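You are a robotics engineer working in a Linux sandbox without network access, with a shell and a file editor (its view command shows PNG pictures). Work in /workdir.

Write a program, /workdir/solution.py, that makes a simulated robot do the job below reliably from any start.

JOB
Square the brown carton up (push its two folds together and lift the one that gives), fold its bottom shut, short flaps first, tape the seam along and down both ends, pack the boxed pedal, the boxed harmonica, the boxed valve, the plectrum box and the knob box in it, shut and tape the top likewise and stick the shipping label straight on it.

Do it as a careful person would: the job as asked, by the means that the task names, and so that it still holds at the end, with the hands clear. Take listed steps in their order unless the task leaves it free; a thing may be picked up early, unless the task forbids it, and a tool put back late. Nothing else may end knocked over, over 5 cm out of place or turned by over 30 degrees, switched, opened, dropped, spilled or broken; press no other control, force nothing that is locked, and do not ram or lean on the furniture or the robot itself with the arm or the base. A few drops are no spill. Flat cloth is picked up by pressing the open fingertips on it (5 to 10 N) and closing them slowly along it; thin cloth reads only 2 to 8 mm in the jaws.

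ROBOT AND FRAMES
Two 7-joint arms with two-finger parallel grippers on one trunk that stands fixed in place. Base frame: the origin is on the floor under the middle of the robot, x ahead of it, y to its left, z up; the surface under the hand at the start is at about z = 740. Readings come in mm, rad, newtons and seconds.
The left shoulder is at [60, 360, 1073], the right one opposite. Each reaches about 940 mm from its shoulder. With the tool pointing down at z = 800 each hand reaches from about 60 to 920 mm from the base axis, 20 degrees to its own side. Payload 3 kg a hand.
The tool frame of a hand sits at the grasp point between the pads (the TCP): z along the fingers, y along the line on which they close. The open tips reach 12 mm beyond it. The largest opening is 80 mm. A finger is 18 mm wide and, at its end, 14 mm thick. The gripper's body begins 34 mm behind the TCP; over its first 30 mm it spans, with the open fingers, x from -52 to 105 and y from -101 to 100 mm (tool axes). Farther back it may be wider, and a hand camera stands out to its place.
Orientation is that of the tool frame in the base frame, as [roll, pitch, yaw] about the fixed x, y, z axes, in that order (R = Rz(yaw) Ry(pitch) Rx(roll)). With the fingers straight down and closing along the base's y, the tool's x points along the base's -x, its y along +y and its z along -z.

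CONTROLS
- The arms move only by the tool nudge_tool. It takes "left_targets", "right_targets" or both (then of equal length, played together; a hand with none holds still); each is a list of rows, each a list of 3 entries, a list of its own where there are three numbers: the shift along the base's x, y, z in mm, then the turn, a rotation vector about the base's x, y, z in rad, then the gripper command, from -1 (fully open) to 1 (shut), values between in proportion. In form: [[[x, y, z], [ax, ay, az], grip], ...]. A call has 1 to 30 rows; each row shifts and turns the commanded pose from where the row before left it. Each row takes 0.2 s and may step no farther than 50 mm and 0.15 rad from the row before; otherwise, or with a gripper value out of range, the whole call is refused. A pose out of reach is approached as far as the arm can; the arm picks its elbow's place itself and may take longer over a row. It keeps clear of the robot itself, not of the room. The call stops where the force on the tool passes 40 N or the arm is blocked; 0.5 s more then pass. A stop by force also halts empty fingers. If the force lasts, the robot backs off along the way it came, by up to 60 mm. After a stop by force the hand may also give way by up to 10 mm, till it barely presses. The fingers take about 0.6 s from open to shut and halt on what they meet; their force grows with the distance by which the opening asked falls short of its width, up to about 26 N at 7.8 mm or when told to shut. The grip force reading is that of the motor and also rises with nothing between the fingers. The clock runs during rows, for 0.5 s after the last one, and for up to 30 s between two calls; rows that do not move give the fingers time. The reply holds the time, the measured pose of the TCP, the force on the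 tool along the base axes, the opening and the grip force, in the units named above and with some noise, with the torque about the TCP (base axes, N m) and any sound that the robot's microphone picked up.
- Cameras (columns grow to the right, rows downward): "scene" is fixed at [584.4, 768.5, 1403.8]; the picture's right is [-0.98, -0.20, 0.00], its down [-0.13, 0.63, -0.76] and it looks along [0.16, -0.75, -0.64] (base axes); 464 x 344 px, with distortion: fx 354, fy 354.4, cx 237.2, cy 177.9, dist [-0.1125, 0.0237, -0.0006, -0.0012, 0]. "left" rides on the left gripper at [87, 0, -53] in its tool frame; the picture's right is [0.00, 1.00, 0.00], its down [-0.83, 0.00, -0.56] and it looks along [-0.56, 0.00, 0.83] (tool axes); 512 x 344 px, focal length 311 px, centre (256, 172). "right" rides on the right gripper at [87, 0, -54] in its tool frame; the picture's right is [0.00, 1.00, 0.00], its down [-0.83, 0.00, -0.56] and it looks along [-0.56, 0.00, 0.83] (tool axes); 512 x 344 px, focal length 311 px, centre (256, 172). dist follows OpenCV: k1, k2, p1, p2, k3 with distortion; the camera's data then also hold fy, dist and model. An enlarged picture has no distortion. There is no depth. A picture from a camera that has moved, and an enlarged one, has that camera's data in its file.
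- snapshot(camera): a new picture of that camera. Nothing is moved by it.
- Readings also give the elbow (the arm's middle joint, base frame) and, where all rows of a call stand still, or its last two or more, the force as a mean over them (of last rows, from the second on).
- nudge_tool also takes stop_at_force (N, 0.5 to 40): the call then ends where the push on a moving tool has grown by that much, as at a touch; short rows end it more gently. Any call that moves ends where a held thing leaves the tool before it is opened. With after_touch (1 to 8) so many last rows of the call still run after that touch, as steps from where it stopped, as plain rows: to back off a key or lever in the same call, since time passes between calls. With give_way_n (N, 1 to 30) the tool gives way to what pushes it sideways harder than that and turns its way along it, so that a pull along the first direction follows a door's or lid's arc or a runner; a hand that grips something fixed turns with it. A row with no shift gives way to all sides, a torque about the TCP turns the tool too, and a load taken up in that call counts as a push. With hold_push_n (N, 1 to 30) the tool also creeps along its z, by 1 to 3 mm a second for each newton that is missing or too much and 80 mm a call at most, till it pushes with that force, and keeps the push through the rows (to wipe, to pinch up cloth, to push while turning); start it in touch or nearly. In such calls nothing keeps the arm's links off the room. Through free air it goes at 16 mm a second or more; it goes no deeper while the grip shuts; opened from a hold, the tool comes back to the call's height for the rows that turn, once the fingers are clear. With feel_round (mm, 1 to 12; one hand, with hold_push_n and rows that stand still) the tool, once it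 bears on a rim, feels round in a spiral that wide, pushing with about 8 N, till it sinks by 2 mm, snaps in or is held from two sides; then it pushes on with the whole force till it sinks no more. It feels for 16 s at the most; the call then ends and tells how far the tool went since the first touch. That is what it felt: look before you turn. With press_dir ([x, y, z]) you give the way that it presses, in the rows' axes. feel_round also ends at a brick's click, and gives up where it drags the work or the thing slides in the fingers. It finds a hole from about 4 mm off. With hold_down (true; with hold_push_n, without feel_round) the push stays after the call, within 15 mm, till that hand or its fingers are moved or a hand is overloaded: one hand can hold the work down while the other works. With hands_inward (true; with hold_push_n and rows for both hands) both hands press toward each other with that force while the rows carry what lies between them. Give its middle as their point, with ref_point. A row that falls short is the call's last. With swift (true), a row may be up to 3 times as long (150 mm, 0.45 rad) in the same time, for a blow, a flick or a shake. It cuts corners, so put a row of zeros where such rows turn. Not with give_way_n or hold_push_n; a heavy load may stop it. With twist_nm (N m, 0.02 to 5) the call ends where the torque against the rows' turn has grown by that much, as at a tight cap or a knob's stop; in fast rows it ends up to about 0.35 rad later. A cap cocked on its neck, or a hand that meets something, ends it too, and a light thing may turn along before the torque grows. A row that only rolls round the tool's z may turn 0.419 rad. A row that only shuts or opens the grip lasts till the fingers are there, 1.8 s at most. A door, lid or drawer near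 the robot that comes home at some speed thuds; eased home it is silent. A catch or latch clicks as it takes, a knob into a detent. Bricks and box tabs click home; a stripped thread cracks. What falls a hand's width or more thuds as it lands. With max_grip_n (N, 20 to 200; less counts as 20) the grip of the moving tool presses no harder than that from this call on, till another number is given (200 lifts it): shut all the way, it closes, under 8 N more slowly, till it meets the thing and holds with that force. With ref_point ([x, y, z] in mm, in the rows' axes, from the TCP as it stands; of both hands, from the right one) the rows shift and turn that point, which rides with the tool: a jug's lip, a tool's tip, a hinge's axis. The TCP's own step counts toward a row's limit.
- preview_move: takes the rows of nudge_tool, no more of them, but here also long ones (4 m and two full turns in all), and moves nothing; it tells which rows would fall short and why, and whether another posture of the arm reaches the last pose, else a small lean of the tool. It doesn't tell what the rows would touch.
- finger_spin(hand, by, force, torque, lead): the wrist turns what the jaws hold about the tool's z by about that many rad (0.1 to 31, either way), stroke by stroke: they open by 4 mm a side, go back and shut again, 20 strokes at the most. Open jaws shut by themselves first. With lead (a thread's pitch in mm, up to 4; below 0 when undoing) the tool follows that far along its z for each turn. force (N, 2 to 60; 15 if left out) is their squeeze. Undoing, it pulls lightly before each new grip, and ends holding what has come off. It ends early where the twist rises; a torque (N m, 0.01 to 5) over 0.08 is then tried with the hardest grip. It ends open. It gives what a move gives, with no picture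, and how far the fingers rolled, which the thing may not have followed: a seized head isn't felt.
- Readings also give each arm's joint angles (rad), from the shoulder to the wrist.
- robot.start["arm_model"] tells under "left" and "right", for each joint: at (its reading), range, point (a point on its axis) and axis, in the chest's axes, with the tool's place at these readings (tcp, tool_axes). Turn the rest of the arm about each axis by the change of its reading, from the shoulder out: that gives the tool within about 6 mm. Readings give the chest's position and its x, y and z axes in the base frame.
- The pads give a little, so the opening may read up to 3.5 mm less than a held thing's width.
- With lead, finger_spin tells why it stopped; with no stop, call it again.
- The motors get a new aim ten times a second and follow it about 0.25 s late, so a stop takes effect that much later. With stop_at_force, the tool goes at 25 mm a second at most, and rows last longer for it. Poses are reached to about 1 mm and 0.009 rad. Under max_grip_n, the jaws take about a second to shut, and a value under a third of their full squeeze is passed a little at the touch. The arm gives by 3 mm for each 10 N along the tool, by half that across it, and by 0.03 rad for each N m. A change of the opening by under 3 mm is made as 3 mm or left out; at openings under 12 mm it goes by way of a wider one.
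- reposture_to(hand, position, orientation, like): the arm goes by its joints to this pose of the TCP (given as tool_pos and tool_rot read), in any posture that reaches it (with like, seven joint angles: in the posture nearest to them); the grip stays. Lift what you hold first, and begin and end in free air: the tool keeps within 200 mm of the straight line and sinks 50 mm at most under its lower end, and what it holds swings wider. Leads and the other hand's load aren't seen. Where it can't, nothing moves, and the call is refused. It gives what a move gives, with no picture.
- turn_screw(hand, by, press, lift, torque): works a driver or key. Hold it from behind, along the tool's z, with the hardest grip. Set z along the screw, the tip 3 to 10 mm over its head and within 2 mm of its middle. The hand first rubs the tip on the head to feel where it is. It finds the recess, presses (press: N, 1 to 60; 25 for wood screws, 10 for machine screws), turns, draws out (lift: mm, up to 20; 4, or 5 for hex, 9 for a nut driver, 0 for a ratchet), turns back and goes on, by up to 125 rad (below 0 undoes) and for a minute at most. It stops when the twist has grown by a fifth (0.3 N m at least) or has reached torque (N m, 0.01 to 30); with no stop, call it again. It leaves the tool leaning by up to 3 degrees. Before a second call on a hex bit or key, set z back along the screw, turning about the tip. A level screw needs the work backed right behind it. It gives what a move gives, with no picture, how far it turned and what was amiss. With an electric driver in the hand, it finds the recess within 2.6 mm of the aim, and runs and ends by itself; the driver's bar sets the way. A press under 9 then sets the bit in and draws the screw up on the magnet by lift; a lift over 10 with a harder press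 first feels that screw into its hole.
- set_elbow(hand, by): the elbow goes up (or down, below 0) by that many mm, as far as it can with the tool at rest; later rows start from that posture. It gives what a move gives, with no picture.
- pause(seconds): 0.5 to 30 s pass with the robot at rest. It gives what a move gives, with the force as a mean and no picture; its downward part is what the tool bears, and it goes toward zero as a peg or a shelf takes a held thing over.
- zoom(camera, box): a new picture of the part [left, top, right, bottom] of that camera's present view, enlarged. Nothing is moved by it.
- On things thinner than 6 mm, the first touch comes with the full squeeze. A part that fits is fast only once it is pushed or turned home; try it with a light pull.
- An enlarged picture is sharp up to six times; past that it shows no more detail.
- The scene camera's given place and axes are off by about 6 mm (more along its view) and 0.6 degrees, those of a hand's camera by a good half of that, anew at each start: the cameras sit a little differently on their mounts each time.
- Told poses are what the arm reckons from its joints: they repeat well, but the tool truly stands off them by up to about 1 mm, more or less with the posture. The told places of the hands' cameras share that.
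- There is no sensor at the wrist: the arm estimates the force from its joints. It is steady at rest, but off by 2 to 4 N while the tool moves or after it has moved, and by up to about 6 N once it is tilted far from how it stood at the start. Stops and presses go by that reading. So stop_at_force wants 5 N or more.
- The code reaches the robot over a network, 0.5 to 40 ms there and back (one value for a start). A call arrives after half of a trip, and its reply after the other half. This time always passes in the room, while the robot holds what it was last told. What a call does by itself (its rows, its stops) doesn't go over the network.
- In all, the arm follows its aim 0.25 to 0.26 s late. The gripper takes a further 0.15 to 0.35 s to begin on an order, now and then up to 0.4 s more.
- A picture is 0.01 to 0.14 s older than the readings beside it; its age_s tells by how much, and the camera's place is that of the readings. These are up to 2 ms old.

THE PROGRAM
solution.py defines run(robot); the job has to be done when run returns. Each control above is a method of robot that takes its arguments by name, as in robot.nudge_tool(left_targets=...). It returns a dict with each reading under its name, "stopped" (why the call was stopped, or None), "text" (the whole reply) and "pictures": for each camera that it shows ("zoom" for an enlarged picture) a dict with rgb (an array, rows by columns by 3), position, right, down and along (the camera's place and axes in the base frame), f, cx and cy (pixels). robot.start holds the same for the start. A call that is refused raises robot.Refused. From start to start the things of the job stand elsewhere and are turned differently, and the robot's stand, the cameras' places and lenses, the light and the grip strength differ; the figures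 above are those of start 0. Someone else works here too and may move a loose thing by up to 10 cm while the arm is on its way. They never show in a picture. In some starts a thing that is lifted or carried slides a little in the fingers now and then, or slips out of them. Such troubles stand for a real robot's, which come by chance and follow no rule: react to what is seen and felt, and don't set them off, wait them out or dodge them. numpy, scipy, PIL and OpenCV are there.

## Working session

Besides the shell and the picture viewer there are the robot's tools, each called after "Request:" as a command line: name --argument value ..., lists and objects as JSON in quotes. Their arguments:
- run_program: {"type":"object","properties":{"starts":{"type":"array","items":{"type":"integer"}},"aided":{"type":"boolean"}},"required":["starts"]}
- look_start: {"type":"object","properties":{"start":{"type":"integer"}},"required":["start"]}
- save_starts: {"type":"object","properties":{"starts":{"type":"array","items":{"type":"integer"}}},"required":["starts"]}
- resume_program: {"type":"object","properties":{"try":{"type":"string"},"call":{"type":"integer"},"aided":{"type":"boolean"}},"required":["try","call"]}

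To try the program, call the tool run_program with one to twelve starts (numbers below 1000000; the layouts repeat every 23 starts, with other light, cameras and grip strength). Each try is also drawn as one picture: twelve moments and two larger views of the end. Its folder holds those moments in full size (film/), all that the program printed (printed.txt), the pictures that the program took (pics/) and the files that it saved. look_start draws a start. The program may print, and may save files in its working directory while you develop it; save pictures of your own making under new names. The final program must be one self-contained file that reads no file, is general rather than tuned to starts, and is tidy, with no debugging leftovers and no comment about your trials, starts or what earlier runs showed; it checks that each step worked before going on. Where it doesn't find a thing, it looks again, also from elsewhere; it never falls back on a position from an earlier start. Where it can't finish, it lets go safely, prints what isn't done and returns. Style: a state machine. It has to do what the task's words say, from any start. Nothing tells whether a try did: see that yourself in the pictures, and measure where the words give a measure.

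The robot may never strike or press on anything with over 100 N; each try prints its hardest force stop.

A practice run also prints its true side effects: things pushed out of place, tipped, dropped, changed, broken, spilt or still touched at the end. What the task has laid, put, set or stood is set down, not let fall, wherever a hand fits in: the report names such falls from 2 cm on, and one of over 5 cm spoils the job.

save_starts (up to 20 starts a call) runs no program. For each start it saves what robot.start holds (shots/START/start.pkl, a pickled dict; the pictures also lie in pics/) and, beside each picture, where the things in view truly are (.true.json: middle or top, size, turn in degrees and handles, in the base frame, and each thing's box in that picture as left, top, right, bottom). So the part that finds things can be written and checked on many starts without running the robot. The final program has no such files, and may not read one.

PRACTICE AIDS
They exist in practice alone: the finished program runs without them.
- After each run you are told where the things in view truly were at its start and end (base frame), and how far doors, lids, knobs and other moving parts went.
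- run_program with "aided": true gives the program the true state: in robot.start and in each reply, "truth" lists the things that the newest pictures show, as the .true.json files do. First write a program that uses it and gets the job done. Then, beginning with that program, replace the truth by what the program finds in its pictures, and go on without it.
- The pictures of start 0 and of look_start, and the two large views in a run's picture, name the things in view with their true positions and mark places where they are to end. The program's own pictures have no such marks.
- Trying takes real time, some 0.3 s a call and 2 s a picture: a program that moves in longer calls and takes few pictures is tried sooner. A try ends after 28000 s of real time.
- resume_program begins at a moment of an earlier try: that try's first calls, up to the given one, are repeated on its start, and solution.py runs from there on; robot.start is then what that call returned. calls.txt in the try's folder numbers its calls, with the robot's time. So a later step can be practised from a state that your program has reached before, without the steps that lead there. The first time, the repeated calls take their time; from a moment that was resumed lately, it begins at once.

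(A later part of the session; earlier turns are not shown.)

```bash
cd /workdir && ls && wc -l src/*
```

```text
__pycache__
dev
pics
runs
shots
solution.py
src
start0
tmp
   70 src/p1_geometry.py
  117 src/p2_vision.py
  188 src/p3_arms.py
  475 src/p4_things.py
  790 src/p5_job.py
 1640 total
```

```bash
cd /workdir && cat src/p1* src/p2* src/p3*
```

```text
"""Erect, tape, pack and label a carton with two arms.

Lengths are in mm and angles in degrees, in the robot's base frame, unless a name says otherwise.
"""
import contextlib
import functools
import itertools
import math
from collections import Counter
from dataclasses import dataclass, replace

import cv2
import numpy as np
from scipy.optimize import least_squares
from scipy.spatial.transform import Rotation


class Setback(Exception):
    """A step did not have the effect that it should have had."""


class Dropped(Setback):
    """The thing in the hand has slipped out of it."""


# ---------------------------------------------------------------------------- geometry

X, Y, Z = np.eye(3)
DOWN = np.diag([-1.0, 1.0, -1.0])       # tool pointing down, its camera toward the robot
SIDE = {"left": 1, "right": -1}
TABLE = 740.0


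def vec(*values):
    return np.array(values, float)


def unit(v):
    return v / np.linalg.norm(v, axis=-1, keepdims=True)


def sind(angle):
    return math.sin(math.radians(angle))


def cosd(angle):
    return math.cos(math.radians(angle))


def rot(axis, angle):
    return Rotation.from_rotvec(unit(axis) * math.radians(angle)).as_matrix()


def frame(z, x):
    """The orientation with this z axis whose x axis comes nearest to x."""
    z = unit(z)
    y = unit(np.cross(z, x))
    return np.column_stack([np.cross(y, z), y, z])


def wrapped(angle, period):
    """The angle modulo period, centred on zero."""
    return (angle + period / 2) % period - period / 2


def placed(points, pose):
    """Points given in a thing's own frame, with the thing at pose (x, y, yaw)."""
    return points @ rot(Z, pose[2]).T + vec(pose[0], pose[1], 0)


# ---------------------------------------------------------------------------- pictures

class View:
    """A hand camera's picture. mount corrects the camera's told place (mm) and axes (degrees)."""

    def __init__(self, picture, mount):
        self.picture = picture
        self.remount(mount)
        self.log = np.log(picture["rgb"].astype(np.float32) + 10)
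        red, green, blue = cv2.split(self.log)
        self.channels = cv2.merge([(red + green + blue) / 3, 2 * (red - green), 2 * (green - blue)])
        self.clear = np.zeros(red.shape, np.float32)       # what the open fingers leave free
        self.clear[3:-3, 3:-3] = 1
        self.clear[int(picture["cy"]) + 90:, np.abs(np.arange(red.shape[1]) - picture["cx"]) > 108] = 0
        self.slopes = {}

    def remount(self, mount):
        told = np.array([self.picture[axis] for axis in ("right", "down", "along")])
        self.eye = self.picture["position"] + mount[:3] @ told
        self.axes = Rotation.from_rotvec(mount[3:], degrees=True).as_matrix() @ told
        self.centre = vec(self.picture["cx"], self.picture["cy"]) - 0.5

    def project(self, points):
        ahead = (points - self.eye) @ self.axes.T
        return ahead[..., :2] / np.maximum(ahead[..., 2:], 1) * self.picture["f"] + self.centre

    def on_level(self, pixels, z):
        """Where the rays through these pixels meet the height z."""
        rays = (pixels - self.centre) / self.picture["f"] @ self.axes[:2] + self.axes[2]
        return self.eye + rays * (z - self.eye[2]) / rays[..., 2:]

    def sample(self, image, pixels):
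        flat = pixels.reshape(-1, 2).astype(np.float32)
        grid = np.pad(flat, ((0, -len(flat) % 256), (0, 0))).reshape(-1, 256, 2)
        values = cv2.remap(image, grid, None, cv2.INTER_LINEAR).reshape(grid.size // 2, -1)
        return values[:len(flat)].reshape(pixels.shape[:-1] + image.shape[2:])

    def shows(self, pixels):
        return self.sample(self.clear, pixels) > 0.9

    def contrast(self, strokes, blur, samples=8):
        """How strong an edge runs along each stroke (a pair of pixels)."""
        if blur not in self.slopes:
            smooth = cv2.GaussianBlur(self.channels, (0, 0), blur)
            self.slopes[blur] = [slope * self.clear[..., None] * blur for slope in np.gradient(smooth, axis=(1, 0))]
        start, end = strokes[..., :1, :], strokes[..., 1:, :]
        pixels = start + (end - start) * ((np.arange(samples) + 0.5) / samples)[:, None]
        across = normals(strokes)
        step = sum(self.sample(slope, pixels).mean(-2) * across[..., i:i + 1]
                   for i, slope in enumerate(self.slopes[blur]))
        return np.linalg.norm(step, axis=-1)


def normals(strokes):
    along = strokes[..., 1, :] - strokes[..., 0, :]
    return unit(np.stack([-along[..., 1], along[..., 0]], -1) + 1e-9)


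def cut_up(edges, length):
    """Edges (pairs of points) cut into pieces of about this length."""
    pieces = []
    for start, end in edges:
        marks = np.linspace(start, end, max(1, round(math.dist(start, end) / length)) + 1)
        pieces += zip(marks, marks[1:])
    return np.array(pieces).reshape(-1, 2, 3)


def search(view, pieces, guess, reach, turn, step=3.0, tries=6):
    """Score and pose (x, y, yaw), within reach and turn of the guess, at which the pieces lie best on edges."""
    radius = np.linalg.norm(pieces[..., :2], axis=-1).max()
    scale = view.picture["f"] / np.linalg.norm(placed(pieces.mean((0, 1)), guess) - view.eye)
    blur = round(max(1.0, 0.5 * step * scale), 1)
    offsets = np.arange(-round(reach / step), round(reach / step) + 1) * step
    shifts = np.array([(guess[0] + x, guess[1] + y, 0) for x in offsets for y in offsets])
    found = []
    for yaw in guess[2] + np.linspace(-turn, turn, 2 * math.ceil(math.radians(turn) * radius / step / 1.4) + 1):
        strokes = view.project(placed(pieces, (0, 0, yaw)) + shifts[:, None, None])
        scores = np.log(view.contrast(strokes, blur, 3 if step > 3 else 6) + 0.008).mean(-1)
        for _ in range(2):
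            best = scores.argmax()
            found.append((scores[best], vec(*shifts[best, :2], yaw)))
            scores[np.linalg.norm(shifts - shifts[best], axis=1) < 3 * step] = -np.inf
    found.sort(key=lambda entry: -entry[0])
    if step <= 1.5:
        return found[0]
    finer = math.degrees(1.5 * step / radius)
    return max((search(view, pieces, pose, step, finer, step / 2, 1) for _, pose in found[:tries]),
               key=lambda entry: entry[0])


def adjust(views, strokes_at, start, spread, reaches=(3, 2, 1.5)):
    """Fit parameters so that strokes_at(parameters), one array for each view, lie on the pictures' edges.

    spread is how far each parameter may be expected to be from start. Returns the parameters and the
    share of the strokes that found an edge.
    """
    values = start
    for reach in reaches:
        shifts = np.linspace(-reach, reach, int(8 * reach) + 1)
        strokes = strokes_at(values)
        strength = np.hstack([view.contrast(own + shifts[:, None, None, None] * normals(own)[:, None], 0.9)
                              for view, own in zip(views, strokes)])
        shown = np.hstack([view.shows(own).all(-1) for view, own in zip(views, strokes)])
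        peak = strength.argmax(0)
        found = shown & (peak > 0) & (peak < len(shifts) - 1) & (strength.max(0) > 0.012)
        across = normals(np.vstack(strokes))
        edge = np.vstack(strokes).mean(1) + shifts[peak, None] * across
        weight = found * np.sqrt(np.minimum(strength.max(0) / 0.06, 1))

        def misses(trial):
            return ((np.vstack(strokes_at(trial)).mean(1) - edge) * across).sum(1)

        values = least_squares(lambda trial: np.r_[weight * misses(trial), 0.3 * (trial - start) / spread],
                               values, loss="soft_l1", f_scale=0.4, x_scale=spread).x
    return values, (found & (np.abs(misses(values)) < 1)).sum() / max(shown.sum(), len(shown) / 2)


# ---------------------------------------------------------------------------- arms

# Points on the outside of a gripper's body, its camera and its wrist, in the tool's frame.
HAND = vec(*itertools.product((-20, 20), (-101, 101), (-34, -56, -78, -100)),
           *itertools.product((72, 105), (-20, 20), (-52, -86)),
           *itertools.product((-52,), (-17, 17), (-48, -86, -110, -135, -160)))


@dataclass(frozen=True)
class Aim:
    """A place, an orientation and an opening for a hand; None leaves it as it is."""
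    at: np.ndarray = None
    axes: np.ndarray = None
    opening: float = None

    def moved(self, shift):
        return replace(self, at=self.at + shift)

    def backed(self, distance):
        return self.moved(-distance * self.axes[:, 2])


def shoulder(hand):
    return vec(60, 360 * SIDE[hand], 1073)


def in_reach(hand, aim, limit=692):
    flange = shoulder(hand) - aim.backed(207).at
    along = flange @ aim.axes[:, 2]
    return math.hypot(along, math.sqrt(flange @ flange - along ** 2) - 88) < limit


def leaned(hand, aim):
    """The aim, with the wrist leaned toward the shoulder as far as is needed to reach it."""
    axis = np.cross(aim.at - shoulder(hand), Z)
    for angle in range(40):
        trial = replace(aim, axes=rot(axis, angle) @ aim.axes)
        if in_reach(hand, trial):
            break
    return trial


def turning(hand, start, end, count):
    """Orientations from start to end, going round the way that the wrist can."""
    def swing_and_twist(axes):
        axis = np.cross(-Z, axes[:, 2])
        swing = unit(axis + 1e-12) * math.atan2(np.linalg.norm(axis), -axes[2, 2])
        rest = Rotation.from_rotvec(-swing).as_matrix() @ axes @ DOWN
        middle = -1.45 * SIDE[hand]
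        return np.r_[swing, middle + wrapped(math.atan2(rest[1, 0], rest[0, 0]) - middle, 2 * math.pi)]

    direct = Rotation.from_matrix(end @ start.T)
    if direct.magnitude() < (0.5 if max(start[2, 2], end[2, 2]) < -0.4 else 2.3):
        return Rotation.from_rotvec(np.outer(np.linspace(0, 1, count + 1), direct.as_rotvec()))
    path = np.linspace(swing_and_twist(start), swing_and_twist(end), count + 1)
    return Rotation.from_rotvec(path[:, :3]) * Rotation.from_rotvec(np.outer(path[:, 3], Z))


def both(aim_for):
    """A stage for both hands from a function of the hand and its side."""
    return {hand: aim_for(hand, side) for hand, side in SIDE.items()}


class Arms:
    """Moves the hands through aims and keeps track of what they were last told."""

    def __init__(self, robot):
        self.robot = robot
        self.reply = robot.start
        self.aim = {hand: self.pose(hand) for hand in SIDE}
        self.heard = ""

    def pose(self, hand):
        axes = Rotation.from_euler("xyz", self.reply[hand + "_tool_rot"]).as_matrix()
        return Aim(vec(*self.reply[hand + "_tool_pos"]), axes, self.reply[hand + "_opening"])

    def force(self, hand):
        return vec(*self.reply[hand + "_force"])

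    def resync(self, hand):
        self.aim[hand] = replace(self.pose(hand), opening=self.aim[hand].opening)

    def rows(self, stages, step, turn):
        """The rows of nudge_tool that lead through the stages, by hand."""
        rows = {hand: [] for stage in stages for hand in stage}
        for stage in stages:
            legs, count = {}, 1
            for hand in rows:
                start = self.aim[hand]
                asked = {name: value for name, value in vars(stage.get(hand, start)).items() if value is not None}
                self.aim[hand] = end = replace(start, **asked)
                legs[hand] = start, end
                path = turning(hand, start.axes, end.axes, 12)
                swing = 12.2 * math.degrees((path[1:] * path[:-1].inv()).magnitude().max())
                count = max(count, math.ceil(math.dist(start.at, end.at) / step), math.ceil(swing / turn))
            for hand, (start, end) in legs.items():
                path = turning(hand, start.axes, end.axes, count)
                grip = float(np.clip(1 - end.opening / 40, -1, 1))
                rows[hand] += [[((end.at - start.at) / count).tolist(), spin.tolist(), grip]
                               for spin in (path[1:] * path[:-1].inv()).as_rotvec()]
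        return rows

    def go(self, *stages, step=45, turn=8, wait=0, strict=True, **options):
        """Go through the stages ({hand: Aim}), step mm and turn degrees a row, then stand for wait rows.

        Returns whether a touch that was asked for ended the move.
        """
        due = {hand: aim.at for hand, aim in self.aim.items()}
        rows = self.rows(list(stages) + [{}] * wait, step, turn)
        for first in range(0, max(map(len, rows.values())), 30):
            batch = {hand: own[first:first + 30] for hand, own in rows.items()}
            self.reply = self.robot.nudge_tool(**{hand + "_targets": batch[hand] for hand in rows}, **options)
            self.heard += "".join(line for line in self.reply["text"].splitlines() if "heard" in line)
            stopped = self.reply["stopped"] or ""
            due = {hand: due[hand] + np.sum([row[0] for row in batch[hand]], axis=0) for hand in rows}
            short = [] if stopped or "hold_push_n" in options else self.short_of(due)
            if stopped or short:
                break
        touched = "as was asked" in stopped
        for hand in rows:
            if stopped or short or "hold_push_n" in options:
                self.resync(hand)
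        if strict and "left the tool" in stopped:
            raise Dropped(stopped)
        if strict and not touched and (stopped or short):
            raise Setback(stopped or f"the {short[0]} hand did not get to its aim")
        return touched

    def short_of(self, due):
        """The hands that are not at these places, even when given time to get there."""
        def short():
            return [hand for hand, at in due.items()
                    if math.dist(self.pose(hand).at, at) > 8 + 0.8 * np.linalg.norm(self.force(hand))]

        if short():
            self.pause(1)
        return short()

    def move(self, hand, *aims, **options):
        return self.go(*({hand: aim} for aim in aims), **options)

    def shift(self, hand, by, **options):
        return self.move(hand, self.aim[hand].moved(by), **options)

    def touch_down(self, hand, aim, force=6):
        """Go slowly toward an aim, and ease off if something is met on the way; returns whether it was."""
        touched = self.move(hand, aim, step=3, stop_at_force=force)
        if touched:
            self.shift(hand, 1.5 * Z)
        return touched

    def grip(self, hand, opening):
        """Open or shut the fingers; returns the opening that they came to."""
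        self.move(hand, Aim(opening=opening), wait=5)
        return self.pose(hand).opening

    def pause(self, seconds):
        self.reply = self.robot.pause(seconds=seconds)

    def hold_down(self, hand, force, **options):
        self.move(hand, Aim(), wait=5, hold_push_n=force, hold_down=True, **options)

    def lift_off(self, hand, height=45):
        self.shift(hand, height * Z, step=10, strict=False)
        self.resync(hand)

    def park(self, *hands):
        """Raise the hands, bring them to their own sides, and give the arms their usual posture."""
        def raised(hand, aim):
            return leaned(hand, aim.moved(max(0, 1000 - aim.at[2]) * Z))

        rest = both(lambda hand, side: Aim(vec(500, 420 * side, 1080), DOWN, 80))
        away = [hand for hand in hands or SIDE if math.dist(self.aim[hand].at, rest[hand].at) > 1]
        if away:
            self.go({hand: raised(hand, self.aim[hand]) for hand in away}, {hand: rest[hand] for hand in away},
                    strict=False)
        usual = vec(0, -0.33, 0, 2.4, 0, 1.07, 0)
        for hand in away:
            if np.abs(self.reply[hand + "_joint angles"] - usual).max() > 0.45:
                self.reposture(hand, rest[hand], usual)

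    def reposture(self, hand, aim, joints):
        """Go to an aim through free air, in the posture nearest to these joint angles."""
        self.reply = self.robot.reposture_to(hand=hand, position=aim.at.tolist(), like=joints.tolist(),
                                             orientation=Rotation.from_matrix(aim.axes).as_euler("xyz").tolist())
        self.resync(hand)
```

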